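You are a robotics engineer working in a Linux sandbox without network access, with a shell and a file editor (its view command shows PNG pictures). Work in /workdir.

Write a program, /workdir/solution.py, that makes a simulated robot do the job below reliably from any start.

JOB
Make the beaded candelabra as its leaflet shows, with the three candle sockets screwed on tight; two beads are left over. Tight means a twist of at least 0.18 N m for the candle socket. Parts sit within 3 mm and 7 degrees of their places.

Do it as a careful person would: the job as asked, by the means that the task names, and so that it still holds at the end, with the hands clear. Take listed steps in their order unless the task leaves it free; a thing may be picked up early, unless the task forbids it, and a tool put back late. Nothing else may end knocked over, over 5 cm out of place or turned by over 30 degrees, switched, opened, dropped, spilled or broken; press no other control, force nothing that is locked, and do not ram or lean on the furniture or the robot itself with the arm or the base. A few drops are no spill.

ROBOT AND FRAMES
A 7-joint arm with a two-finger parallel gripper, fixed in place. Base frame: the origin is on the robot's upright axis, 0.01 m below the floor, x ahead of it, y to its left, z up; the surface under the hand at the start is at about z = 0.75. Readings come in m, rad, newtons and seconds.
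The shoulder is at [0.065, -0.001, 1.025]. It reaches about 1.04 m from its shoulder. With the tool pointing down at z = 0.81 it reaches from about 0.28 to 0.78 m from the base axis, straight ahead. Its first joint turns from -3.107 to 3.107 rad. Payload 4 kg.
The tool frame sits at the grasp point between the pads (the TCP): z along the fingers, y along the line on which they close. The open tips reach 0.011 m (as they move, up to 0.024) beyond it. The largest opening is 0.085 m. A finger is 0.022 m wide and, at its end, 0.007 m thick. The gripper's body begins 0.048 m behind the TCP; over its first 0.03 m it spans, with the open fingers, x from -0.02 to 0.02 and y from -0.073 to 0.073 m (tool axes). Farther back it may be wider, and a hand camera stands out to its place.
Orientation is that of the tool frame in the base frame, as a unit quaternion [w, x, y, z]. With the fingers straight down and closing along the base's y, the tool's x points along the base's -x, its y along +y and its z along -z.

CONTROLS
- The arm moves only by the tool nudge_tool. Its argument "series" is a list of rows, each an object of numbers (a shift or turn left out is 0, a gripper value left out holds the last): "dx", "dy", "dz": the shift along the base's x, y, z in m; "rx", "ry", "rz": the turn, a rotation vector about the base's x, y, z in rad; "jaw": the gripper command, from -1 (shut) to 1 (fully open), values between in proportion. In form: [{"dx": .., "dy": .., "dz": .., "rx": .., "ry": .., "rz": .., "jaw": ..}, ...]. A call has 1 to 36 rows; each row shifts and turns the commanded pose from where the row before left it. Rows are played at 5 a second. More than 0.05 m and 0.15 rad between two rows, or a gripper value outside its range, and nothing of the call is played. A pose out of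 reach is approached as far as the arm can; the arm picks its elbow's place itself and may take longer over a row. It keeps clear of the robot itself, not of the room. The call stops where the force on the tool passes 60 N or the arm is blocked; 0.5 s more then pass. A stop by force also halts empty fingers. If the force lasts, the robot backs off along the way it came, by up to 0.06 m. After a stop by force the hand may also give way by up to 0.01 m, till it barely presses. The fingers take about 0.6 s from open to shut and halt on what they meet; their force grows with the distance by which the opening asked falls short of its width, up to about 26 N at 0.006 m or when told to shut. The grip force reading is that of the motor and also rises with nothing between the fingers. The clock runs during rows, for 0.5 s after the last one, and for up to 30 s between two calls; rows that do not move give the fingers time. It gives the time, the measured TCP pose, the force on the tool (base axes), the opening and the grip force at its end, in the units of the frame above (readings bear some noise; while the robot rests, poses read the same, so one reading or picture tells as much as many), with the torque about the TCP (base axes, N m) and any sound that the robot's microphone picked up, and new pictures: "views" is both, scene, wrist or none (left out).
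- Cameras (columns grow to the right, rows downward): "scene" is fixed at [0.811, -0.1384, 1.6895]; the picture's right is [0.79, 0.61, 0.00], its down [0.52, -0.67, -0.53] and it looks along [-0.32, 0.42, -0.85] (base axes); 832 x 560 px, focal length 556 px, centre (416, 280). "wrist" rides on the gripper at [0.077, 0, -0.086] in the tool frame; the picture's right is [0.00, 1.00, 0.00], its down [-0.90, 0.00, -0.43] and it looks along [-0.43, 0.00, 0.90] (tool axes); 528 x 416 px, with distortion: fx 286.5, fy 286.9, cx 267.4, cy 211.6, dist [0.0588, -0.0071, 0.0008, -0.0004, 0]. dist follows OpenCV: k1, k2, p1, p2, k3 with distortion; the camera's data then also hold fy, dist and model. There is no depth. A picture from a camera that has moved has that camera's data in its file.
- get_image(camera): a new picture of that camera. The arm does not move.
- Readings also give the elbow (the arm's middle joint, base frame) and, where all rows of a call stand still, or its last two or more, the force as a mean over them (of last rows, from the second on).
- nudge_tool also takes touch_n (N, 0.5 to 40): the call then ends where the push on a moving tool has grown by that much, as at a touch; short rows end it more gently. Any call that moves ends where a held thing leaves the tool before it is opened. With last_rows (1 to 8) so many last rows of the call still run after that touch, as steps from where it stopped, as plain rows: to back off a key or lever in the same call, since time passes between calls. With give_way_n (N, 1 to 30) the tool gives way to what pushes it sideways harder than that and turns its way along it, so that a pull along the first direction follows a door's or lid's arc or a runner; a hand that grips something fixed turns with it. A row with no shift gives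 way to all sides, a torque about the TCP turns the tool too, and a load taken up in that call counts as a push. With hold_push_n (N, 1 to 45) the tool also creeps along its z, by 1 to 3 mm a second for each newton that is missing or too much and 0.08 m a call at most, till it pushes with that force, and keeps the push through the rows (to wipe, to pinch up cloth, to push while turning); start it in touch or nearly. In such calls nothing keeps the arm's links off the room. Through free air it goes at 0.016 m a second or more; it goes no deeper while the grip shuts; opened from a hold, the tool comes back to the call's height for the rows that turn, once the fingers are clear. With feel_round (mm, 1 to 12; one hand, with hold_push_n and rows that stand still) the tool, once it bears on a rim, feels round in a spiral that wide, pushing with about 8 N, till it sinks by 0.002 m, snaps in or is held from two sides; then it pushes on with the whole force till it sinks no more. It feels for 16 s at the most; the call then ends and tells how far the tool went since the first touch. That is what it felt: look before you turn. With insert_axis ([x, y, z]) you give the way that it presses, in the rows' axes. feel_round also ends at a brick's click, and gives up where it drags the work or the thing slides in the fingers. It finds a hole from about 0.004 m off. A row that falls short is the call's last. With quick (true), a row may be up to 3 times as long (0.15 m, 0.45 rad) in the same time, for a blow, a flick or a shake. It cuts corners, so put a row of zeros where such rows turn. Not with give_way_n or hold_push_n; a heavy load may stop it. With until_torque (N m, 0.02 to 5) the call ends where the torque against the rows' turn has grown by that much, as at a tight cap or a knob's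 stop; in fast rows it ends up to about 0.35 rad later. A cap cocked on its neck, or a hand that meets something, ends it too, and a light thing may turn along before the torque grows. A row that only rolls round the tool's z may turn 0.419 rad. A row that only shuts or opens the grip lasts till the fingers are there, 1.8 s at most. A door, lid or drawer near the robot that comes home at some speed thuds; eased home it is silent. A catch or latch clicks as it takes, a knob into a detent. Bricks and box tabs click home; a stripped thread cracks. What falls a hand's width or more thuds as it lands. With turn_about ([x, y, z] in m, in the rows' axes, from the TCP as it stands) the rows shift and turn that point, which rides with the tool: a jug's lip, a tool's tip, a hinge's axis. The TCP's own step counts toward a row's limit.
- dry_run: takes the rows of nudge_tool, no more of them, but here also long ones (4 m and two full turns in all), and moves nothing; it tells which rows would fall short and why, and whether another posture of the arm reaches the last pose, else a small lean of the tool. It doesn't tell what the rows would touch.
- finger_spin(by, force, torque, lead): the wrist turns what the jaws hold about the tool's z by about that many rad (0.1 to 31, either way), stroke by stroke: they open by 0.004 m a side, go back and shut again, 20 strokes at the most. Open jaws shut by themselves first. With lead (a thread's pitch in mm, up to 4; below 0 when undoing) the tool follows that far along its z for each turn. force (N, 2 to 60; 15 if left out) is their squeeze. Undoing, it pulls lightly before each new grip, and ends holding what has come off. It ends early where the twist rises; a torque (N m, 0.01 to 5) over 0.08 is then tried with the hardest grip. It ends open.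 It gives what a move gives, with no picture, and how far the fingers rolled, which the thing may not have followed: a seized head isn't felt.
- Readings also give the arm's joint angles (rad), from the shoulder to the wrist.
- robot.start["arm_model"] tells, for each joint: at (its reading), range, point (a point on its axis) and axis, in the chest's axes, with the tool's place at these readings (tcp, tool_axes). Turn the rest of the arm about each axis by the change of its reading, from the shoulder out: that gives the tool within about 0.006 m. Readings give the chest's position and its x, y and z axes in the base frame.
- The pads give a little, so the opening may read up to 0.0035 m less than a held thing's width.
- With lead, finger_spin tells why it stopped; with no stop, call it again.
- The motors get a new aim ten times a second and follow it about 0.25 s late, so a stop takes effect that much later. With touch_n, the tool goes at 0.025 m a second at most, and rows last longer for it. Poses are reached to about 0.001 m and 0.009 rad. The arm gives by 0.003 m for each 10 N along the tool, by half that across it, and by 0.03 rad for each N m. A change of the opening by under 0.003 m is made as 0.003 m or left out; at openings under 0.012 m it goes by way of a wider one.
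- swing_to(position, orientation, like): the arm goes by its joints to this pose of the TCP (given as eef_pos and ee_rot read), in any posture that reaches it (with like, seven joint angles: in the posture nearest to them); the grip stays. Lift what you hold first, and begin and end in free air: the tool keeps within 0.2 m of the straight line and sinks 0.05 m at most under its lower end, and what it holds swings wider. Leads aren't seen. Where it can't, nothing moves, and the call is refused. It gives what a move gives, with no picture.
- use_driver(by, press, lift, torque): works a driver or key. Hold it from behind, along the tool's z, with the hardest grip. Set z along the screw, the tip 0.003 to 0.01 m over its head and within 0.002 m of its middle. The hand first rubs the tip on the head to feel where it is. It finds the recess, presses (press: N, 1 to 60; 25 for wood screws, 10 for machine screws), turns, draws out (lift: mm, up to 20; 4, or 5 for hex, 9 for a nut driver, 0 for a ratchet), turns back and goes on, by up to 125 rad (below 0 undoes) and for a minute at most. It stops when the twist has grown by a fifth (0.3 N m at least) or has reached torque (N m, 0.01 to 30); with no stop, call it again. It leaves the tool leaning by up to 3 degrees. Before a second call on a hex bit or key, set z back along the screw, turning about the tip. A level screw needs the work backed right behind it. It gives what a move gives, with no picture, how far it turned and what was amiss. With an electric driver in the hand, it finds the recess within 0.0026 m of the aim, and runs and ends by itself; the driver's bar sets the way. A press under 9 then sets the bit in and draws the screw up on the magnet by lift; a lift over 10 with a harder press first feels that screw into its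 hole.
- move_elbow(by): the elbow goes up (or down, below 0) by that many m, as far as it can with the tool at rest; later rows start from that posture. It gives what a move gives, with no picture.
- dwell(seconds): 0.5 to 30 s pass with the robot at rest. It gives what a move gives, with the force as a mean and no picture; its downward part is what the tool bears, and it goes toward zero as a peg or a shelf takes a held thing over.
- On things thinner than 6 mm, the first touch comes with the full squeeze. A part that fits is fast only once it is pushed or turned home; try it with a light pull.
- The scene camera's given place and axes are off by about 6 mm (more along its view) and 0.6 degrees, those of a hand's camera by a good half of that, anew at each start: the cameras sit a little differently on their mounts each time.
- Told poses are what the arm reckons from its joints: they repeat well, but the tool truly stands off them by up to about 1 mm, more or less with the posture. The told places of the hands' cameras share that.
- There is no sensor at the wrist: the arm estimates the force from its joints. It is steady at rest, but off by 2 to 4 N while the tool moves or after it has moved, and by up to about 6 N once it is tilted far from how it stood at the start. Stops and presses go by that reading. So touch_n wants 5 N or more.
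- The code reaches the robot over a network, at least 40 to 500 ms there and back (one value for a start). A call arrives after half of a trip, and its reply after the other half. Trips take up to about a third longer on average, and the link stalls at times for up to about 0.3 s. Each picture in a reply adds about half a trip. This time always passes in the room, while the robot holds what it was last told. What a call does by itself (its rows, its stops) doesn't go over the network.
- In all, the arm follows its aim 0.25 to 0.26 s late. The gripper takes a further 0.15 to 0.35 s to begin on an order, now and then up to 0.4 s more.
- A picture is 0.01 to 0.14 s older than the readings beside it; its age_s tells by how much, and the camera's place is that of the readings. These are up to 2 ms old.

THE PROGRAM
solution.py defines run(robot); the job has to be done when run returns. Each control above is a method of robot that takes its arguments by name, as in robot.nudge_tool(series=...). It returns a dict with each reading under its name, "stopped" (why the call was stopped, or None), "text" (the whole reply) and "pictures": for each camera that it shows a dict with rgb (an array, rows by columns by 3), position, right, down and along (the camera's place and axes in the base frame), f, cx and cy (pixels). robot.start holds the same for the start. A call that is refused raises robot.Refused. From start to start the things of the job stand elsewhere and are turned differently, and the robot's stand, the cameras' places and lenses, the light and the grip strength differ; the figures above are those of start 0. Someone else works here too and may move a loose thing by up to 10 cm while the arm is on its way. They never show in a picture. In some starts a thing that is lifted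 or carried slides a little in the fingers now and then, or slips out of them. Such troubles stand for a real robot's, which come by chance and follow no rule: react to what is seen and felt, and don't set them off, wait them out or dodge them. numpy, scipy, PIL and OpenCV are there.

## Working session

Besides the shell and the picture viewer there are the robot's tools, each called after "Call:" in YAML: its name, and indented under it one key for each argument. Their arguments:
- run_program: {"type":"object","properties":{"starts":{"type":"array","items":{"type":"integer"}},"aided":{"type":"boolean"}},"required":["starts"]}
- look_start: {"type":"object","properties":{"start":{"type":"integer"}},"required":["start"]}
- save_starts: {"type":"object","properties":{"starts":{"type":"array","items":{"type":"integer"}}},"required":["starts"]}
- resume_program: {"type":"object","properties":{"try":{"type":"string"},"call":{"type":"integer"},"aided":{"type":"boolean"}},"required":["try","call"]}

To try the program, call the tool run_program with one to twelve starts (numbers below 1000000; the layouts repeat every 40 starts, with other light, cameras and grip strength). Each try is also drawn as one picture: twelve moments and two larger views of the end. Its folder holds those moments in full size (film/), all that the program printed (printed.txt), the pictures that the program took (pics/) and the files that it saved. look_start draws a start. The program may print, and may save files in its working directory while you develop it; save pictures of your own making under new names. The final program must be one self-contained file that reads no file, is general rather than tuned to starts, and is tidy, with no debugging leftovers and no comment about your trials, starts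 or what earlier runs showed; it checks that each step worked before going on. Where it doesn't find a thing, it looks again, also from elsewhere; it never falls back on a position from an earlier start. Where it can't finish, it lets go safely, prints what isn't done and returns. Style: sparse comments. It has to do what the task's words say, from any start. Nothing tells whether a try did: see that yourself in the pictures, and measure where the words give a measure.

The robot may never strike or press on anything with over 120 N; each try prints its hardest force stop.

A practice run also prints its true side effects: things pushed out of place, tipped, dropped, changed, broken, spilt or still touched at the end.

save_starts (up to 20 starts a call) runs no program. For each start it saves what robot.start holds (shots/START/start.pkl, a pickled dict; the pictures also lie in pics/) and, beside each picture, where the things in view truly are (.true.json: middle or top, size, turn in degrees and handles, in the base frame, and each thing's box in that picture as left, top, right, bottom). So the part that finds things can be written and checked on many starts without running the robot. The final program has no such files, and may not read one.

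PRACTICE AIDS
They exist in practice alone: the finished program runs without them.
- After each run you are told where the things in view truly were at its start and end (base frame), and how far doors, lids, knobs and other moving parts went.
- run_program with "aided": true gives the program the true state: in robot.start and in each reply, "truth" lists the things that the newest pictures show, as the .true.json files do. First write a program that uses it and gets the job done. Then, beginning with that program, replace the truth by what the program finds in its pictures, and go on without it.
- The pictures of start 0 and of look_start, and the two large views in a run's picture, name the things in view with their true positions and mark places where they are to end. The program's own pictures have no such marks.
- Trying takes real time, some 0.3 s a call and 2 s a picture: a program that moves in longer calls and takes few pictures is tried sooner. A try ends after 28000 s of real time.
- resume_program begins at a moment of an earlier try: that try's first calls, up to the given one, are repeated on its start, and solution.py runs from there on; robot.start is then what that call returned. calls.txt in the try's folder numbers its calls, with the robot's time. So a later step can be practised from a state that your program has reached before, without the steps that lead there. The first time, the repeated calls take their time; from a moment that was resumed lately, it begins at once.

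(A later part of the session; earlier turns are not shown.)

```bash
cd /workdir && cat src/p3_vision.py src/p4_arm.py
```

```text
# ---------------------------------------------------------------- pictures

# hue range in degrees, and the saturations over which a colour sets in, once the mat is balanced to grey
COLOURS = {"teal": (155, 200, 0.2, 0.55), "purple": (255, 295, 0.14, 0.38), "pink": (320, 360, 0.14, 0.36),
           "orange": (15, 35, 0.4, 0.7), "gold": (24, 66, 0.26, 0.5), "gleam": (24, 75, 0.24, 0.46),
           "cream": (30, 70, 0.06, 0.14)}


def sample(image, px):
    px = np.asarray(px, np.float32)
    if px.ndim == 2:
        return sample(image, px[None])[0] if len(px) else np.zeros((0,) + image.shape[2:])
    return cv2.remap(image, px[..., 0], px[..., 1], cv2.INTER_LINEAR)


def fill_hull(mask, px, value=1):
    corners = cv2.convexHull(np.round(np.clip(px, -4000, 4000) * 16).astype(np.int32))
    cv2.fillConvexPoly(mask, corners, value, shift=4)


class Mount:
    """What is learnt about a camera: its offset from the told pose and its white balance."""

    def __init__(self):
        self.offset = np.zeros(6)
        self.gain = np.ones(3, np.float32)


class View:
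    def __init__(self, picture, mount, tool=None, width=None):
        self.rgb, self.mount, self.tool, self.width = picture["rgb"], mount, tool, width
        self.told_pos = np.array(picture["position"])
        self.told_rot = rot(rotvec(np.column_stack([picture[k] for k in ("right", "down", "along")])))
        self.focal = np.array([picture["f"], picture.get("fy", picture["f"])])
        self.centre = np.array([picture["cx"], picture["cy"]]) - 0.5
        self.dist = np.array(picture.get("dist", np.zeros(5)))
        self.jitter, self.load = np.zeros(6), []
        self.refresh()

    def place(self):
        offset = self.mount.offset + self.jitter
        self.pos, self.rot = self.told_pos + self.told_rot @ offset[:3], self.told_rot @ rot(offset[3:])

    def refresh(self):
        self.place()
        image = cv2.GaussianBlur(self.rgb.astype(np.float32) * self.mount.gain, (0, 0), 0.6)
        self.hsv = cv2.cvtColor(image, cv2.COLOR_RGB2HSV)
        self.image = image @ np.float32([[0.33, 1.2, 0.6], [0.33, -1.2, 0.6], [0.33, 0, -1.2]])
        self.tints = {}
        self.hide([])

    def project(self, points):
        local = (points - self.pos) @ self.rot
        x, y = np.moveaxis(local[..., :2] / np.maximum(local[..., 2:], 1e-3), -1, 0)
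        k1, k2, p1, p2, k3 = self.dist
        r2 = np.minimum(x * x + y * y, 2.0)
        scale = 1 + r2 * (k1 + r2 * (k2 + r2 * k3)) + np.clip(2 * p1 * y + 2 * p2 * x, -0.1, 0.1)
        return np.stack([x * scale + p2 * r2, y * scale + p1 * r2], -1) * self.focal + self.centre

    def tint(self, colour):
        """How surely each pixel has this colour, from 0 to 1."""
        if colour not in self.tints:
            low, high, pale, rich = COLOURS[colour]
            hue, saturation, value = np.moveaxis(self.hsv, -1, 0)
            if colour == "gleam":
                saturation = saturation * np.interp(self.rgb.max(2), (130, 210), (1, 3))
            if colour == "cream":
                saturation = np.minimum(saturation, 0.42 - saturation)
            tint = np.clip((saturation - pale) / (rich - pale), 0, 1) * (hue >= low) * (hue <= high) * (value > 18)
            self.tints[colour] = tint.astype(np.float32)
        return self.tints[colour]

    def hide(self, bodies):
        """Leaves the fingers, their load and these bodies out of all measurements."""
        pieces = [body.world(piece) for body in bodies + self.load for piece in body.shape.pieces]
        if self.tool is not None:
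            pieces += [self.tool.world(piece) for piece in finger_pieces(self.width)]
        free = np.ones(self.rgb.shape[:2], np.uint8)
        for piece in pieces:
            fill_hull(free, self.project(piece), 0)
        self.free = cv2.erode(free, np.ones((7, 7), np.uint8), borderValue=0).astype(np.float32)

    def sees(self, px):
        return sample(self.free, px) > 0.99


def outline(body, view, count=60):
    """Points on the body's silhouette, with their outward normals in the picture."""
    hulls = []
    for piece in body.shape.pieces:
        points = body.world(piece)
        flat = (points - view.pos) @ view.rot
        flat = (flat[:, :2] / np.maximum(flat[:, 2:], 1e-3) * view.focal).astype(np.float32)
        order = cv2.convexHull(flat, returnPoints=False)[:, 0]
        order = np.r_[order, order[0]]
        hulls.append((points[order], flat[order]))
    lengths = [np.r_[0, np.cumsum(norm(np.diff(flat, axis=0), axis=1))] for _, flat in hulls]
    spacing = np.clip(max(length[-1] for length in lengths) / count, 2, 5)
    spots, normals = [], []
    for (points, flat), length in zip(hulls, lengths):
        at = np.linspace(0, length[-1], int(np.clip(length[-1] / spacing, 8, 400)), endpoint=False)

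        def along(values, shift=0.0):
            return np.column_stack([np.interp((at + shift) % length[-1], length, v) for v in values.T])

        keep, here = np.ones(len(at), bool), along(flat)
        for _, other in hulls:
            if other is not flat:
                keep &= [cv2.pointPolygonTest(other, tuple(p), False) < 0 for p in here]
        tangent = view.project(along(points, 0.7)) - view.project(along(points, -0.7))
        spots.append(along(points)[keep])
        normals.append((tangent[:, ::-1] * [1, -1] / (norm(tangent, axis=1)[:, None] + 1e-9))[keep])
    return np.vstack(spots), np.vstack(normals)


def hole_outline(body, view):
    for radius, height, facing in body.shape.holes:
        if facing * unit(view.pos - body.pos) @ body.axis > 0.45:
            points = body.world(lathe([(radius, height)], count=20))
            px = view.project(points)
            tangent = np.roll(px, facing, 0) - np.roll(px, -facing, 0)
            return points, tangent[:, ::-1] * [1, -1] / (norm(tangent, axis=1)[:, None] + 1e-9)
    return np.zeros((0, 3)), np.zeros((0, 2))


def find_edges(view, px, normals, reach, colour):
    """Offset along each normal to the edge of a region of this colour (or of a dark one), and its weight."""
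    steps = np.arange(-reach - 2.5, reach + 2.6, 0.5)
    line = px[:, None] + steps[:, None] * normals[:, None]
    side = (normals[:, ::-1] * [1, -1])[:, None]
    profile = sum(sample(view.image, line + k * side) for k in (-0.8, 0, 0.8)) / 3
    slope = np.gradient(profile, 0.5, axis=1)
    if colour in COLOURS:
        strength = norm(slope, axis=2)
        tints = view.tint("gleam" if colour == "gold" else colour)
        tint = (sample(tints, line + 0.8 * side) + sample(tints, line - 0.8 * side)) / 2
        inside, outside = np.maximum(tint[:, :-10], tint[:, 2:-8]), np.minimum(tint[:, 10:], tint[:, 8:-2])
        gate = np.clip(2 * (inside - outside), 0.03 * inside, 1)
    else:
        strength = np.maximum(slope[..., 0], 0)
        gate = np.clip(2 - norm(profile[:, 1:-9, 1:], axis=2) / 15, colour == "hole", 1)
    before, middle, after = strength[:, 4:-6], strength[:, 5:-5], strength[:, 6:-4]
    merit = np.sqrt(middle) * gate * (middle >= before) * (middle > after) * np.exp(-0.5 * (steps[5:-5] / reach) ** 2)
    best = np.arange(len(px)), merit.argmax(1)
    a, b, c = before[best], middle[best], after[best]
    offset = steps[5:-5][best[1]] + np.clip(0.25 * (a - c) / np.minimum(a - 2 * b + c, -1e-6), -0.5, 0.5)
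    return offset, np.clip((b - 2) / 8, 0, 1) * np.minimum(gate[best], 1) * (merit[best] > 0)


def observe(body, view, reach, holes=True):
    """Edge measurements of a body: points, pixel gradients, offsets in pixels and weights."""
    parts = [outline(body, view) + (body.colour,)] + ([hole_outline(body, view) + ("hole",)] if holes else [])
    found = [(np.zeros((0, 3)), np.zeros((0, 3)), np.zeros(0), np.zeros(0))]
    for points, normals, colour in parts:
        px = view.project(points)
        seen = view.sees(px)
        if seen.any():
            points, normals, px = points[seen], normals[seen], px[seen]
            gradient = ((view.project(points + 1e-4 * np.eye(3)[:, None]) - px) * normals).sum(2).T / 1e-4
            found.append((points, gradient) + find_edges(view, px, normals, reach, colour))
    return [np.concatenate(column) for column in zip(*found)]


def adjust(bodies, views, reaches, freedom, calibrate=False, holes=True):
    """Fits body poses to the edges in the views, and with calibrate the camera mount as well.

    freedom holds the expected error of each pose: shift and turn in the base frame, as six deviations
    or as a covariance matrix."""
    size = 6 * len(bodies)
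    freedom = np.asarray(freedom, float)
    stiffness = np.linalg.inv(np.diag(freedom ** 2) if freedom.ndim == 1 else freedom)
    camera = np.r_[np.repeat([4e-3, 8e-3] if calibrate else [1e-7, 1e-7], 3),
                   np.tile(np.repeat([4e-4, 1e-3] if calibrate else [1e-7, 1e-7], 3), len(views))]
    prior = np.diag(np.r_[np.zeros(size), camera ** -2.0])
    prior[:size, :size] = np.kron(np.eye(len(bodies)), stiffness)
    moved = np.zeros(len(prior))
    if calibrate:
        moved[size:] = np.concatenate([views[0].mount.offset] + [view.jitter for view in views])
    for reach in reaches:
        blocks = []
        for j, view in enumerate(views):
            for i, body in enumerate(bodies):
                points, gradient, offset, weight = observe(body, view, reach, holes)
                if len(points):
                    own = np.hstack([gradient, np.cross(points - body.pos, gradient)])
                    eye = -np.hstack([gradient @ view.rot, np.cross(points - view.pos, gradient) @ view.rot])
                    index = np.r_[6 * i:6 * i + 6, size:size + 6, size + 6 * j + 6:size + 6 * j + 12]
                    blocks.append((index, np.hstack([own, eye, eye]), offset, weight))
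        step = np.zeros(len(prior))
        for scale in (reach, reach / 2, reach / 4, reach / 4):
            matrix, vector = prior.copy(), -prior @ moved
            for index, jacobian, offset, weight in blocks:
                trust = weight / (1 + ((offset - jacobian @ step[index]) / scale) ** 2) ** 2 / 0.7 ** 2
                matrix[np.ix_(index, index)] += (jacobian.T * trust) @ jacobian
                vector[index] += (jacobian.T * trust) @ offset
            step = np.linalg.solve(matrix, vector)
        moved += step
        for body, change in zip(bodies, step.reshape(-1, 6)):
            body.pos, body.rot = body.pos + change[:3], rot(change[3:]) @ body.rot
        if calibrate:
            views[0].mount.offset = moved[size:size + 6].copy()
            for view, jitter in zip(views, moved[size + 6:].reshape(-1, 6)):
                view.jitter = jitter.copy()
                view.place()


def support(body, views, slack=1.0, holes=True):
    """The share of the body's visible edges that the pictures confirm."""
    found = [observe(body, view, 2 * slack + 1, holes)[2:] for view in views]
    offset, weight = (np.concatenate(column) for column in zip(*found))
    return np.sum(np.sqrt(weight) * np.exp(-0.5 * (offset / slack) ** 2)) / max(len(weight), 25)


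# ---------------------------------------------------------------- the arm

FULL_OPEN = 0.085
STILL = {"dx": 0.0}


class Trouble(Exception):
    pass


def downward(yaw, pitch=0.0):
    """Tool pointing down with its camera towards yaw; pitch swings the fingers to the camera's side."""
    return rot([0, 0, yaw]) @ np.diag([1.0, -1.0, -1.0]) @ rot([0, pitch, 0])


def stride(start, end, step):
    return max(norm(end.pos - start.pos) / step, norm(rotvec(end.rot @ start.rot.T)) / 0.145)


def between(start, end, step):
    count = int(np.ceil(stride(start, end, step) - 1e-6))
    turn = rotvec(end.rot @ start.rot.T)
    return [pose(start.pos + i / count * (end.pos - start.pos), rot(i / count * turn) @ start.rot)
            for i in range(1, count + 1)]


class Arm:
    def __init__(self, robot):
        self.robot, self.mount = robot, Mount()
        model = robot.start["arm_model"]
        joints = np.array(model["point"])
        self.shoulder = np.r_[joints[0, :2], joints[1, 2]] + robot.start["chest position"]
        self.upper, self.fore = norm(joints[3] - joints[1]), norm(joints[5] - joints[3])
        self.hand = norm(model["tcp"] - joints[5])
        self.take(robot.start)
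        self.aim = self.tool.copy()

    def take(self, reply):
        self.reply, self.width = reply, reply["grip_width"]
        self.tool = pose(reply["eef_pos"], Rotation.from_quat(np.roll(reply["ee_rot"], -1)).as_matrix())
        self.force = np.array(reply.get("mean force", reply["force"]))
        return reply["stopped"]

    def joints(self, tool):
        """Elbow-up joint angles for a pose."""
        wrist = tool.pos - self.hand * tool.axis - self.shoulder
        a, b = self.upper, self.fore
        span = np.clip(norm(wrist), a - b + 1e-6, a + b - 1e-6)
        out = heading(yaw_of(wrist))
        shoulder = angle(wrist, UP) - np.arccos((a * a + span * span - b * b) / (2 * a * span))
        elbow = np.arccos((span * span - a * a - b * b) / (2 * a * b))
        forearm = np.sin(shoulder + elbow) * out + np.cos(shoulder + elbow) * UP
        level, hinge = np.cross(UP, out), unit(np.cross(forearm, tool.axis))
        twist = -np.arctan2(np.cross(level, hinge) @ forearm, level @ hinge)
        roll = np.arctan2(hinge @ tool.rot[:, 0], -hinge @ tool.rot[:, 1])
        return np.array([yaw_of(wrist), shoulder, 0.0, elbow, twist, angle(forearm, tool.axis), roll])

    def tool_at(self, joints):
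        side, shoulder, _, elbow, twist, bend, roll = joints
        upper = rot(side * UP) @ rot([0, shoulder, 0])
        fore = upper @ rot([0, elbow, 0])
        hand = fore @ rot(-twist * UP) @ rot([0, bend, 0]) @ rot((np.pi - roll) * UP)
        return pose(self.shoulder + (self.upper * upper + self.fore * fore + self.hand * hand) @ UP, hand)

    def reaches(self, tool):
        _, shoulder, _, elbow, twist, bend, roll = self.joints(tool)
        out = self.upper * np.sin(shoulder) + self.fore * np.sin(shoulder + elbow)
        return out > 0.19 and 0.37 < elbow < 2.35 and abs(twist) < 1.9 and 0.22 < bend < 1.92 and abs(roll) < 2.7

    def sweep(self, start, end, step):
        """Poses from start to end with all joints turning evenly, so that they stay in range."""
        first, last = self.joints(start), self.joints(end)
        roll = self.reply["joint angles"][6]
        first[6] = roll + wrap(first[6] - roll)
        path = [start]
        for tool in (self.tool_at(joints) for joints in np.linspace(first, last, 200)[1:-1]):
            if stride(path[-1], tool, step) > 0.85:
                path += between(path[-1], tool, step)
        if len(path) > 1 and stride(path[-1], end, step) < 0.3:
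            path.pop()
        return path[1:] + between(path[-1], end, step)

    def follow(self, path, opening=None, **options):
        """Plays a list of poses; gives the reason if the robot stopped on the way."""
        while path:
            chunk, path = [self.aim] + path[:35], path[35:]
            rows = [dict(zip(("dx", "dy", "dz", "rx", "ry", "rz"),
                             np.r_[b.pos - a.pos, rotvec(b.rot @ a.rot.T)].round(7).tolist()))
                    for a, b in zip(chunk, chunk[1:])]
            if opening is not None:
                rows[0]["jaw"] = self.jaw_value(opening)
            now = {key: value for key, value in options.items() if key != "views" or not path}
            stopped = self.take(self.robot.nudge_tool(series=rows + [STILL] * ("views" in now), **now))
            self.aim = chunk[-1]
            if stopped and "on the row's line" in stopped:
                way = unit(chunk[-1].pos - chunk[0].pos)
                self.aim = shifted(self.aim, way * ((self.tool.pos - self.aim.pos) @ way))
            elif stopped or self.astray():
                self.aim = self.tool.copy()
                stopped = stopped or "fell short"
            if stopped:
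                return stopped
        return None

    def astray(self):
        return norm(self.tool.pos - self.aim.pos) > 0.008 or norm(rotvec(self.tool.rot @ self.aim.rot.T)) > 0.06

    def path(self, targets, step):
        path = [self.aim]
        for target in targets:
            path += between(path[-1], target, step)
        return path[1:] or path

    def feel(self, target, step, touch=6):
        """Moves until the target or a touch; tells whether it touched."""
        stopped = self.follow(self.path([target], step), touch_n=touch)
        if stopped and "force" not in stopped:
            raise Trouble(stopped)
        return bool(stopped)

    def move(self, *targets, step=0.04, **options):
        stopped = self.follow(self.path(targets, step), **options)
        if stopped:
            raise Trouble(stopped)

    def corrected(self, target):
        """The aim that makes up for most of the arm's present sag."""
        turn = rot(0.6 * rotvec(self.aim.rot @ self.tool.rot.T))
        return pose(target.pos + 0.8 * (self.aim.pos - self.tool.pos), turn @ target.rot)

    def right_elbow(self, tolerance):
        """Brings the elbow back up where it has drifted aside; the tool must be in free air."""
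        if self.reaches(self.aim) and abs(self.reply["joint angles"][2]) > tolerance:
            quaternion = np.roll(Rotation.from_matrix(self.aim.rot).as_quat(), 1)
            stopped = self.take(self.robot.swing_to(position=self.aim.pos.tolist(), orientation=quaternion.tolist(),
                                                    like=self.joints(self.aim).tolist()))
            self.aim = self.tool.copy()
            if stopped:
                raise Trouble(stopped)

    @staticmethod
    def jaw_value(opening):
        return float(np.clip(2 * opening / FULL_OPEN - 1, -1, 1))

    def grip(self, opening, **options):
        self.take(self.robot.nudge_tool(series=[{"jaw": self.jaw_value(opening)}], **options))

    def spin(self, **options):
        stopped = self.take(self.robot.finger_spin(**options))
        self.aim = self.tool.copy()
        return stopped

    def view(self):
        pictures = self.reply.get("pictures") or self.robot.get_image(camera="wrist")["pictures"]
        return View(pictures["wrist"], self.mount, self.tool, self.width)
```

```bash
cd /workdir && cat src/p5_find.py src/p6_plan.py
```

```text
# ---------------------------------------------------------------- finding things

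FIXED = 1e-6


def plane(frame, xs, ys, z=0.0):
    """Grid of points in a body's frame, indexed by x and y."""
    return frame.world(np.stack(np.broadcast_arrays(xs[:, None], ys[None], z), -1))


def brightness(view, points):
    """Log brightness at the points, and whether they are in sight."""
    px = view.project(points)
    return np.log(sample(view.image, px)[..., 0] + 12), view.sees(px)


def match_outline(shape, views, frame, xs, ys, yaws, pattern, contrast):
    """Best place for a level outline; pattern gives the expected shade by the distance from it, in cells."""
    cell = xs[1] - xs[0]
    middle, half = shape.bounds[0]
    points = plane(frame, xs, ys, middle[2] + half[2])
    field, count = 0, 0
    for view in views:
        light, seen = brightness(view, points)
        slope = np.array(np.gradient(ndimage.gaussian_filter(light, 0.8)))
        seen = ndimage.binary_erosion(seen, iterations=2)
        field, count = field + seen * slope / (norm(slope, axis=0) + contrast), count + seen
    field = field / np.maximum(count, 1)
    sinks = -np.gradient(field[0], axis=0) - np.gradient(field[1], axis=1)
    reach = int(norm(half[:2]) / cell) + 5
    x, y = np.mgrid[-reach:reach + 1, -reach:reach + 1] * cell
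    best = -1.0, None
    for yaw in yaws:
        c, s = np.cos(yaw), np.sin(yaw)
        template = pattern(shape.plan_distance(c * x + s * y, c * y - s * x) / cell)
        score = cv2.filter2D(sinks, -1, template, borderType=cv2.BORDER_CONSTANT)
        score /= norm(np.gradient(template), axis=0).sum()
        if score.max() > best[0]:
            i, j = np.unravel_index(score.argmax(), score.shape)
            best = score.max(), frame.carry(Body(shape, "dark", [xs[i], ys[j], 0], rot(yaw * UP)))
    return best


def dark_inside(cells):
    return np.tanh(cells) - 1


def bright_line(cells):
    return np.exp(-0.5 * cells ** 2)


def find_mat(views, height):
    grid = np.arange(-1.2, 1.2, 0.012)
    score, mat = match_outline(MAT, views, pose(height * UP, np.eye(3)), grid, grid, np.arange(0, np.pi, 0.04),
                               dark_inside, 0.06)
    if mat.pos @ mat.rot[:, 1] < 0:
        mat.rot = rot(np.pi * UP) @ mat.rot
    note("mat", score, mat.pos)
    return mat if score > 0.2 else None


def find_base(views, mat):
    base = match_outline(BASE, views, mat, np.arange(-0.36, 0.36, 0.003), np.arange(-0.2, 0.24, 0.003),
                         np.arange(-1.56, 1.57, 0.04), dark_inside, 0.02)[1]
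    adjust([base], views, [5, 3, 2], [0.005, 0.005, 0.001, FIXED, FIXED, 0.05])
    note("base", support(base, views), mat.local(base.pos))
    return base if support(base, views) > 0.3 else None


def find_tray(views, mat):
    score, tray = match_outline(TRAY, views, mat, np.arange(0.38, 0.85, 0.002), np.arange(-0.25, 0.55, 0.002),
                                np.arange(-0.3, 0.31, 0.02), bright_line, 0.01)
    note("tray", score, mat.local(tray.pos), rotvec(mat.rot.T @ tray.rot))
    return tray if score > 0.08 else None


def find_leaflet(views, mat):
    """The leaning plane on which the print looks the same from all sides."""
    cell = 0.003
    xs, heights = np.arange(-0.4, 0.4, cell), np.arange(0.01, 0.2, cell)

    def trial(y, yaw, blur):
        frame = mat.carry(Body(LEAFLET, None, [0, y, -MAT_THICKNESS], rot(yaw * UP) @ rot([-LEAFLET_LEAN, 0, 0])))
        points = plane(pose(frame.pos, frame.rot[:, [0, 2, 1]]), xs, heights)
        prints = []
        for light, seen in (brightness(view, points) for view in views):
            detail = cv2.GaussianBlur(light, (0, 0), blur) - cv2.GaussianBlur(light, (0, 0), 2 * blur)
            prints.append(np.tanh(detail / 0.08) * ndimage.minimum_filter(seen, int(6 * blur)))
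        agreement = (np.sum(prints, 0) ** 2 - np.sum(np.square(prints), 0)).mean(1)
        return agreement.mean(), y, yaw, frame, agreement

    def search(ys, yaws, blur):
        return max((trial(y, yaw, blur) for y in ys for yaw in yaws), key=lambda found: found[0])

    _, y, yaw, _, _ = search(np.arange(0.15, 0.36, 0.015), np.arange(-0.4, 0.41, 0.08), 2.0)
    score, _, _, leaflet, agreement = search(y + np.arange(-4, 5) * 0.003, yaw + np.arange(-4, 5) * 0.015, 0.7)
    printed = np.minimum(ndimage.maximum_filter(agreement, 5), score)
    window = ndimage.gaussian_filter(ndimage.uniform_filter(printed, int(0.42 / cell), mode="constant"), 3)
    leaflet.pos = leaflet.world([xs[window.argmax()], 0, 0])
    note("leaflet", score, mat.local(leaflet.pos), yaw_of(mat.rot.T @ leaflet.rot[:, 0]))
    return leaflet if score > 0.05 else None


def balance(views, mat):
    """Sets the camera's white balance so that the mat comes out grey."""
    points = plane(mat, np.linspace(-0.33, 0.33, 60), np.linspace(-0.13, 0.13, 24))
    colours = np.vstack([sample(view.rgb, view.project(points))[view.sees(view.project(points))] + 1.0
                         for view in views])
    views[0].mount.gain = 1 / np.median(colours / colours.mean(1, keepdims=True), 0).astype(np.float32)
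    for view in views:
        view.refresh()


def ground(mat, points):
    x, y, _ = np.moveaxis(mat.local(points), -1, 0)
    return mat.pos[2] - MAT_THICKNESS * (BOARD.plan_distance(x, y) > 0)


def tilt(body):
    return np.arccos(np.clip(body.axis[2], -1, 1))


def resting(shape, colour, place, axis, mat):
    body = Body(shape, colour, place, rot(arc(UP, axis)))
    body.pos[2] += ground(mat, body.pos) - body.world(shape.points)[:, 2].min()
    return body


def ball_axis(ball, views):
    """The direction in which a ball shows its dark bore."""
    index = np.arange(400) + 0.5
    axes = np.column_stack([np.cos(2.4 * index), np.sin(2.4 * index), index / np.sqrt(400 ** 2 - index ** 2)])
    axes /= norm(axes, axis=1)[:, None]
    frames = Rotation.from_rotvec([arc(UP, axis) for axis in axes]).as_matrix()
    spots = np.einsum("aij,pj->api", frames, lathe([(2, 15), (7.5, 15.5)], count=8))
    total, count = 0, 0.5
    for view in views:
        for end in (-1, 1):
            light, seen = brightness(view, ball.pos + end * spots)
            seen = seen.all(1) & (end * axes @ unit(view.pos - ball.pos) > 0.4)
            total = total + seen * np.tanh((light[:, 8:] - light[:, :8]) / 0.4).mean(1)
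            count = count + seen
    return axes[np.argmax(total / count)]


def hollowness(socket, views):
    """How much the socket's top looks like its cup, whose inside is redder than its rim."""
    total, count = 0.0, 0.05
    points = socket.world(lathe([(7, 18.5), (12, 18.5)], count=16))
    for view in views:
        px, facing = view.project(points), unit(view.pos - points[0]) @ socket.axis - 0.3
        if facing > 0 and view.sees(px).all():
            red, green, _ = sample(view.rgb, px).T + 8.0
            inner, rim = np.median(np.log(red / green).reshape(2, -1), 1)
            total, count = total + facing * (inner - rim - 0.1), count + facing
    return total / count


def flipped(body):
    return Body(body.shape, body.colour, body.pos, body.rot * [1, -1, -1])


def attitudes(shape):
    lying = [heading(yaw) for yaw in np.arange(6) * np.pi / 6]
    leaning = [unit(UP + 0.4 * heading(yaw)) for yaw in np.arange(4) * np.pi / 2]
    return {BALL: [UP], SAUCER: [UP], BARREL: [UP] + lying, SOCKET: [UP] + lying, PAN: [UP] + leaning}[shape]


def refine(body, views, mat):
    """Fits a part's pose; one that can only be standing flat is set exactly upright."""
    adjust([body], views, [4, 2], [0.004, 0.004, 0.004, 0.15, 0.15, 0.15])
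    if body.colour != "gold" and body.axis[2] < 0:
        body.rot = body.rot * [1, -1, -1]
    at_edge = -0.002 < BOARD.plan_distance(*mat.local(body.pos)[:2]) < body.shape.radius
    if tilt(body) < (0.06 if at_edge else 0.2):
        body.rot = np.eye(3)
        adjust([body], views, [3, 2], [0.004, 0.004, 0.002, FIXED, FIXED, FIXED])
    return body


def recognise(shape, colour, place, views, mat):
    """The pose of such a part near this place that agrees best with the views."""
    scale = np.median([view.focal[0] / norm(view.pos - place) for view in views]) / 1000
    trials = [resting(shape, colour, place, axis, mat) for axis in attitudes(shape)]
    for body in trials:
        turn = FIXED if shape is BALL else 0.15
        adjust([body], views, [9 * scale, 5 * scale, 3 * scale], [0.01, 0.01, 0.004, turn, turn, 0.3], holes=False)
    body = max(trials, key=lambda trial: support(trial, views, 1.2 * scale, holes=False))
    if shape is SOCKET:
        return refine(max(body, flipped(body), key=lambda trial: hollowness(trial, views)), views, mat)
    if shape is BALL:
        other = Body(shape, colour, body.pos, rot(arc(UP, ball_axis(body, views))))
    elif shape is PAN:
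        other = flipped(body)
    else:
        return refine(body, views, mat)
    margin = support(refine(other, views, mat), views) - support(refine(body, views, mat), views)
    return other if margin > 0.08 else body


def find_parts(kit, views, mat, fixtures, margin):
    """The loose parts on the mat and within a margin round it, at most as many of a kind as the kit holds."""
    cell = 0.003
    points = plane(mat, np.arange(-MAT_HALF[0] - margin, MAT_HALF[0] + margin, cell),
                   np.arange(-MAT_HALF[1] - 0.06, MAT_HALF[1] + margin, cell))
    points[..., 2] = ground(mat, points) + 0.011
    pixels = [view.project(points) for view in views]
    seen = [view.sees(px) for view, px in zip(views, pixels)]
    open_floor = (np.min([fixture.distance(points) for fixture in fixtures], 0) > 0.005) & (sum(seen) > 1)
    apart = np.hypot(*np.mgrid[-14:15, -14:15]) * cell
    found = []
    for colour, shape in kit:
        share = sum(sample(view.tint(colour), px) * sight for view, px, sight in zip(views, pixels, seen))
        radius = max(shape.radius, 0.016)
        disc, ring = apart < radius, abs(apart - radius - 0.008) < 0.004
        response = cv2.filter2D(share / np.maximum(sum(seen), 2), -1, disc / disc.sum() - ring / ring.sum())
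        peaks = (response == ndimage.maximum_filter(response, 9)) & (response > 0.2)
        for place in points[peaks & ndimage.binary_erosion(open_floor)]:
            body = recognise(shape, colour, place, [v for v in views if v.sees(v.project(place[None]))[0]], mat)
            found.append((support(body, views), body))
    parts, left = [], Counter(kit)
    for score, body in sorted(found, key=lambda pair: -pair[0]):
        if all(norm(body.pos - part.pos) > max(body.shape.radius, part.shape.radius, 0.024) for part in parts):
            if 0.35 < score < 0.6 or (score > 0.35 and (tilt(body) > 0 or not left[body.colour, body.shape])): note("   ", body, score, mat.local(body.pos), body.axis, left[body.colour, body.shape])
            if score > 0.4 and left[body.colour, body.shape]:
                left[body.colour, body.shape] -= 1
                parts.append(body)
    return parts


# ---------------------------------------------------------------- planning

CAMERA = np.array([0.077, 0.0, -0.086])
HAND = [box((-0.02, 0.02), (-0.04, 0.04), (-0.048, -0.08)), lathe([(40, -78), (42, -340)], count=12),
        box((-0.06, -0.03), (-0.022, 0.022), (-0.085, -0.14)), box((0.03, 0.09), (-0.048, 0.048), (-0.135, -0.17)),
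        box((-0.015, 0.015), (-0.015, 0.015), (-0.026, 0.002)) @ rot([0, -0.444, 0]).T + CAMERA]
MAX_LEAN, HOVER, AIR, CRUISE = 0.98, 0.06, 0.022, 0.23

# rest: the part's pose after setting it down for a better grip, or None if this grip can thread it
Grip = namedtuple("Grip", "tool width opening rest", defaults=[None])


def surface(piece, spacing):
    spots = []
    for a, b, c in piece[ConvexHull(piece).simplices]:
        count = int(max(norm(a - b), norm(b - c), norm(c - a)) / spacing) + 1
        i, j = np.triu_indices(count + 1)
        spots.append(a + np.outer(i / count, b - a) + np.outer(1 - j / count, c - a))
    spots = np.vstack(spots)
    return np.vstack([piece, spots[np.unique(np.round(spots / spacing), axis=0, return_index=True)[1]]])


@lru_cache(maxsize=None)
def hand_skin(width_mm):
    """Points on the hand in the tool frame, and the gap that each needs."""
    points = np.vstack([surface(piece, 0.006) for piece in finger_pieces(width_mm / 1000)]
                       + [surface(piece, 0.012) for piece in HAND])
    return points, np.clip(-0.08 * points[:, 2], 0, 0.008)


def standing(part):
    return tilt(part) < 0.01


class Space:
    """What stands on the table, and where the hand can go among it."""

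    def __init__(self, arm, mat):
        self.arm, self.mat = arm, mat
        self.furniture, self.base, self.built, self.loose = [], None, [], []

    def floor(self):
        return [Body(shape, None, self.mat.pos, self.mat.rot) for shape in (TABLE, BOARD)]

    def candelabra(self):
        return [self.base] + [self.base.carry(part) for part in self.built] if self.base else []

    def things(self, without=None):
        return self.furniture + self.candelabra() + [part for part in self.loose if part is not without]

    def clearance(self, tool, width, bodies, held=None):
        points, gaps = hand_skin(round(width * 1000))
        if held is not None:
            load = held.world(held.shape.points[::5])
            points, gaps = np.vstack([points, load]), np.r_[gaps, np.zeros(len(load))]
        points, least = tool.world(points), 0.05
        for body in bodies:
            near = np.sum((points - body.pos) ** 2, axis=1) < (body.shape.radius + body.shape.height + 0.05) ** 2
            if near.any():
                least = min(least, np.min(body.distance(points[near]) - gaps[near]))
        return least

    def within_reach(self, tool):
        """The nearest pose along the arm's line that the arm can take, or None."""
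        out = heading(self.arm.joints(tool)[0])
        poses = (shifted(tool, step * out) for step in sorted(np.arange(-0.2, 0.11, 0.01), key=abs))
        return next((moved for moved in poses if self.arm.reaches(moved)), None)

    def route(self, target, width, held, step):
        """The lowest free path from over the present pose to over the target."""
        start, bodies = self.arm.aim, self.floor() + self.things()
        far = norm((target.pos - start.pos)[:2]) > 0.15
        for height in self.mat.pos[2] + np.arange(CRUISE if far else 0.05, 0.42, 0.03):
            ends = [shifted(end, max(height - end.pos[2], 0) * UP) for end in (start, target)]
            ends = [self.within_reach(end) or end for end in ends]
            across = ends[:1] + self.arm.sweep(*ends, step)
            if all(self.clearance(tool, width, bodies, held) > AIR for tool in across):
                return across
        raise Trouble("there is no free way for the hand")

    def outlook(self, point, ray, width):
        """A pose from which the camera sees the point closely, as nearly along the ray as can be."""
        options = []
        for yaw, pitch, distance in product(np.arange(16) * np.pi / 8, (-0.5, -0.25, 0, 0.4, 0.7, 0.95),
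                                            (HOVER, 0.1, 0.15, 0.22)):
            rotation = downward(yaw_of(-ray) + yaw, pitch)
            tool = pose(point - (distance + 0.015) * rotation[:, 2], rotation)
            cost = angle(point - tool.world(CAMERA), ray) + 3 * distance + 0.1 * abs(pitch)
            options.append((cost, tool))
        bodies, screens = self.floor() + self.things(), self.furniture + self.candelabra()
        for _, tool in sorted(options, key=lambda option: option[0]):
            if self.arm.reaches(tool) and self.clearance(tool, width, bodies) > 0.012:
                sight = np.linspace(point, tool.world(CAMERA), 30)
                if all(screen.distance(sight).min() > 0.008 for screen in screens):
                    return tool
        raise Trouble("there is no place to look from")

    def grip_pose(self, part, across, pitch, width):
        """The tool closing along across, pitched about that line, as deep as the floor allows."""
        along = rot(pitch * across) @ unit(across * across[2] - UP)
        rotation = np.column_stack([np.cross(across, along), across, along])
        waist = part.world([0, 0, {PAN: 0.005, SOCKET: 0.004}.get(part.shape, 0)])
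        waist -= across * (across @ (waist - part.pos))
        rise = 0.006 * np.sin(pitch) ** 2 * UP if part.shape in (PAN, SAUCER) else 0
        tool = pose(waist + rise - {BARREL: 0.014}.get(part.shape, 0.011) * along, rotation)
        for _ in range(2):
            tool.pos -= along * max(0.002 - self.clearance(tool, width, self.floor()), 0) / -along[2]
        return tool if finger_reach(width) - tool.local(waist)[2] > 0.003 else None

    def room(self, tool, width, opening, part):
        """Clearance of the open hand at a grip and on its way there, or -1 if the arm can't do it."""
        way = [shifted(tool, -back * tool.axis) for back in (0, HOVER / 2, HOVER)]
        if not all(self.arm.reaches(stop) for stop in way) or self.clearance(tool, width, self.floor()) < 0.001:
            return -1
        return min(self.clearance(stop, opening, self.things(part)) for stop in way)

    def grips(self, part, choices):
        """The grips that fit among the choices of (cost, closing line, pitch, width), best first."""
        found = []
        for cost, across, pitch, width in choices:
            tool = self.grip_pose(part, across, pitch, width)
            if tool is not None and angle(tool.axis, -UP) < MAX_LEAN:
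                for play, penalty in ((0.016, 0), (0.009, 0.5)):
                    room = self.room(tool, width, width + play, part)
                    if room > 0.0015:
                        cost += penalty + 100 * max(0.012 - room, 0) + 0.03 * abs(abs(self.arm.joints(tool)[6]) - 1)
                        found.append((cost, Grip(tool, width, width + play)))
                        break
        return [grip for _, grip in sorted(found, key=lambda pair: pair[0])]

    def free_spots(self, part):
        points = plane(self.mat, np.arange(-0.32, 0.33, 0.02), np.arange(-0.12, 0.13, 0.02), 0.012).reshape(-1, 3)
        room = np.min([body.distance(points) for body in self.things(part)], 0)
        room = np.minimum(room, self.base.distance(points) - 0.015)
        reach = norm((points - self.arm.shoulder)[:, :2], axis=1)
        cost = (4 * np.maximum(0.08 - room, 0) + np.maximum(abs(reach - 0.48) - 0.1, 0)
                + 0.1 * norm(points - part.pos, axis=1) + 0.3 * abs(self.mat.local(points)[:, 1]))
        spots = []
        for i in np.argsort(cost):
            if room[i] > 0.036 and all(norm(points[i] - spot) > 0.05 for spot in spots):
                spots.append(points[i])
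        return spots[:6]

    def rests(self, part, grip, slope, spots):
        """Poses in which this grip can set the part down with its axis at this slope from upright."""
        held, across = grip.tool.relative(part), grip.tool.rot[:, 1]
        level = rot(arc(across, unit(across * [1, 1, 0]))) @ grip.tool.rot
        turned = [level @ rot([0, pitch, 0]) for pitch in sorted(np.arange(-2, 2, 0.02), key=abs)]
        turned = [r for r in turned if angle(r[:, 2], -UP) < MAX_LEAN]
        rotation = min(turned, key=lambda r: abs(angle(r @ held.axis, UP) - slope) + 0.05 * angle(r[:, 2], -UP))
        if abs(angle(rotation @ held.axis, UP) - slope) > 0.06:
            return
        for spot in spots:
            options = []
            for yaw in np.arange(12) * np.pi / 6:
                rest = resting(part.shape, part.colour, spot, rotation @ held.axis, self.mat)
                rest.rot = rot(yaw * UP) @ rotation @ held.rot
                tool = rest.carry(part.relative(grip.tool))
                room = self.room(tool, grip.width, grip.opening, part)
                if room > 0.006:
                    options.append((0.003 * norm(self.arm.joints(tool)[[4, 6]]) - min(room, 0.025), rest))
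            yield from (rest for _, rest in sorted(options, key=lambda option: option[0]))

    def plan(self, part, ahead=1):
        """A grip from above on a standing part, or else one that sets the part down better."""
        frame, width = rot(arc(UP, part.axis)), 2 * part.shape.radius
        start = yaw_of(part.axis) + np.pi / 2
        lines = [frame @ heading(start + yaw) for yaw in np.arange(24) * np.pi / 12]
        lines = [across for across in lines if abs(across[2]) < 0.55]
        if standing(part):
            for grip in self.grips(part, [(0, across, 0, width) for across in lines]):
                return grip
        choices = []
        for across, pitch in product(lines, np.arange(-6, 7) * 0.16):
            skew = angle(rot(pitch * across) @ unit(UP - across * across[2]), part.axis)
            choices.append((pitch ** 2 + skew ** 2 + 2 * abs(across[2]), across, pitch, width))
        if abs(part.axis[2]) < 0.5 and part.shape in (BARREL, SOCKET):
            choices += [(6 + pitch ** 2, end * part.axis, pitch, part.shape.height)
                        for end, pitch in product((-1, 1), np.arange(-6, 7) * 0.16)]
        grips, spots = self.grips(part, choices), self.free_spots(part)
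        for slope in (0, 1.2 if part.shape in (PAN, SAUCER) else np.pi / 2)[:ahead + 1]:
            for grip in grips:
                for rest in islice(self.rests(part, grip, slope, spots), 24):
                    if slope == 0 or self.can_stand(part, rest):
                        return grip._replace(rest=rest)
        return None

    def can_stand(self, part, rest):
        trial = Space(self.arm, self.mat)
        trial.furniture, trial.base = self.things(part), self.base
        return part.shape in (PAN, SAUCER) or trial.plan(rest, ahead=0) is not None
```

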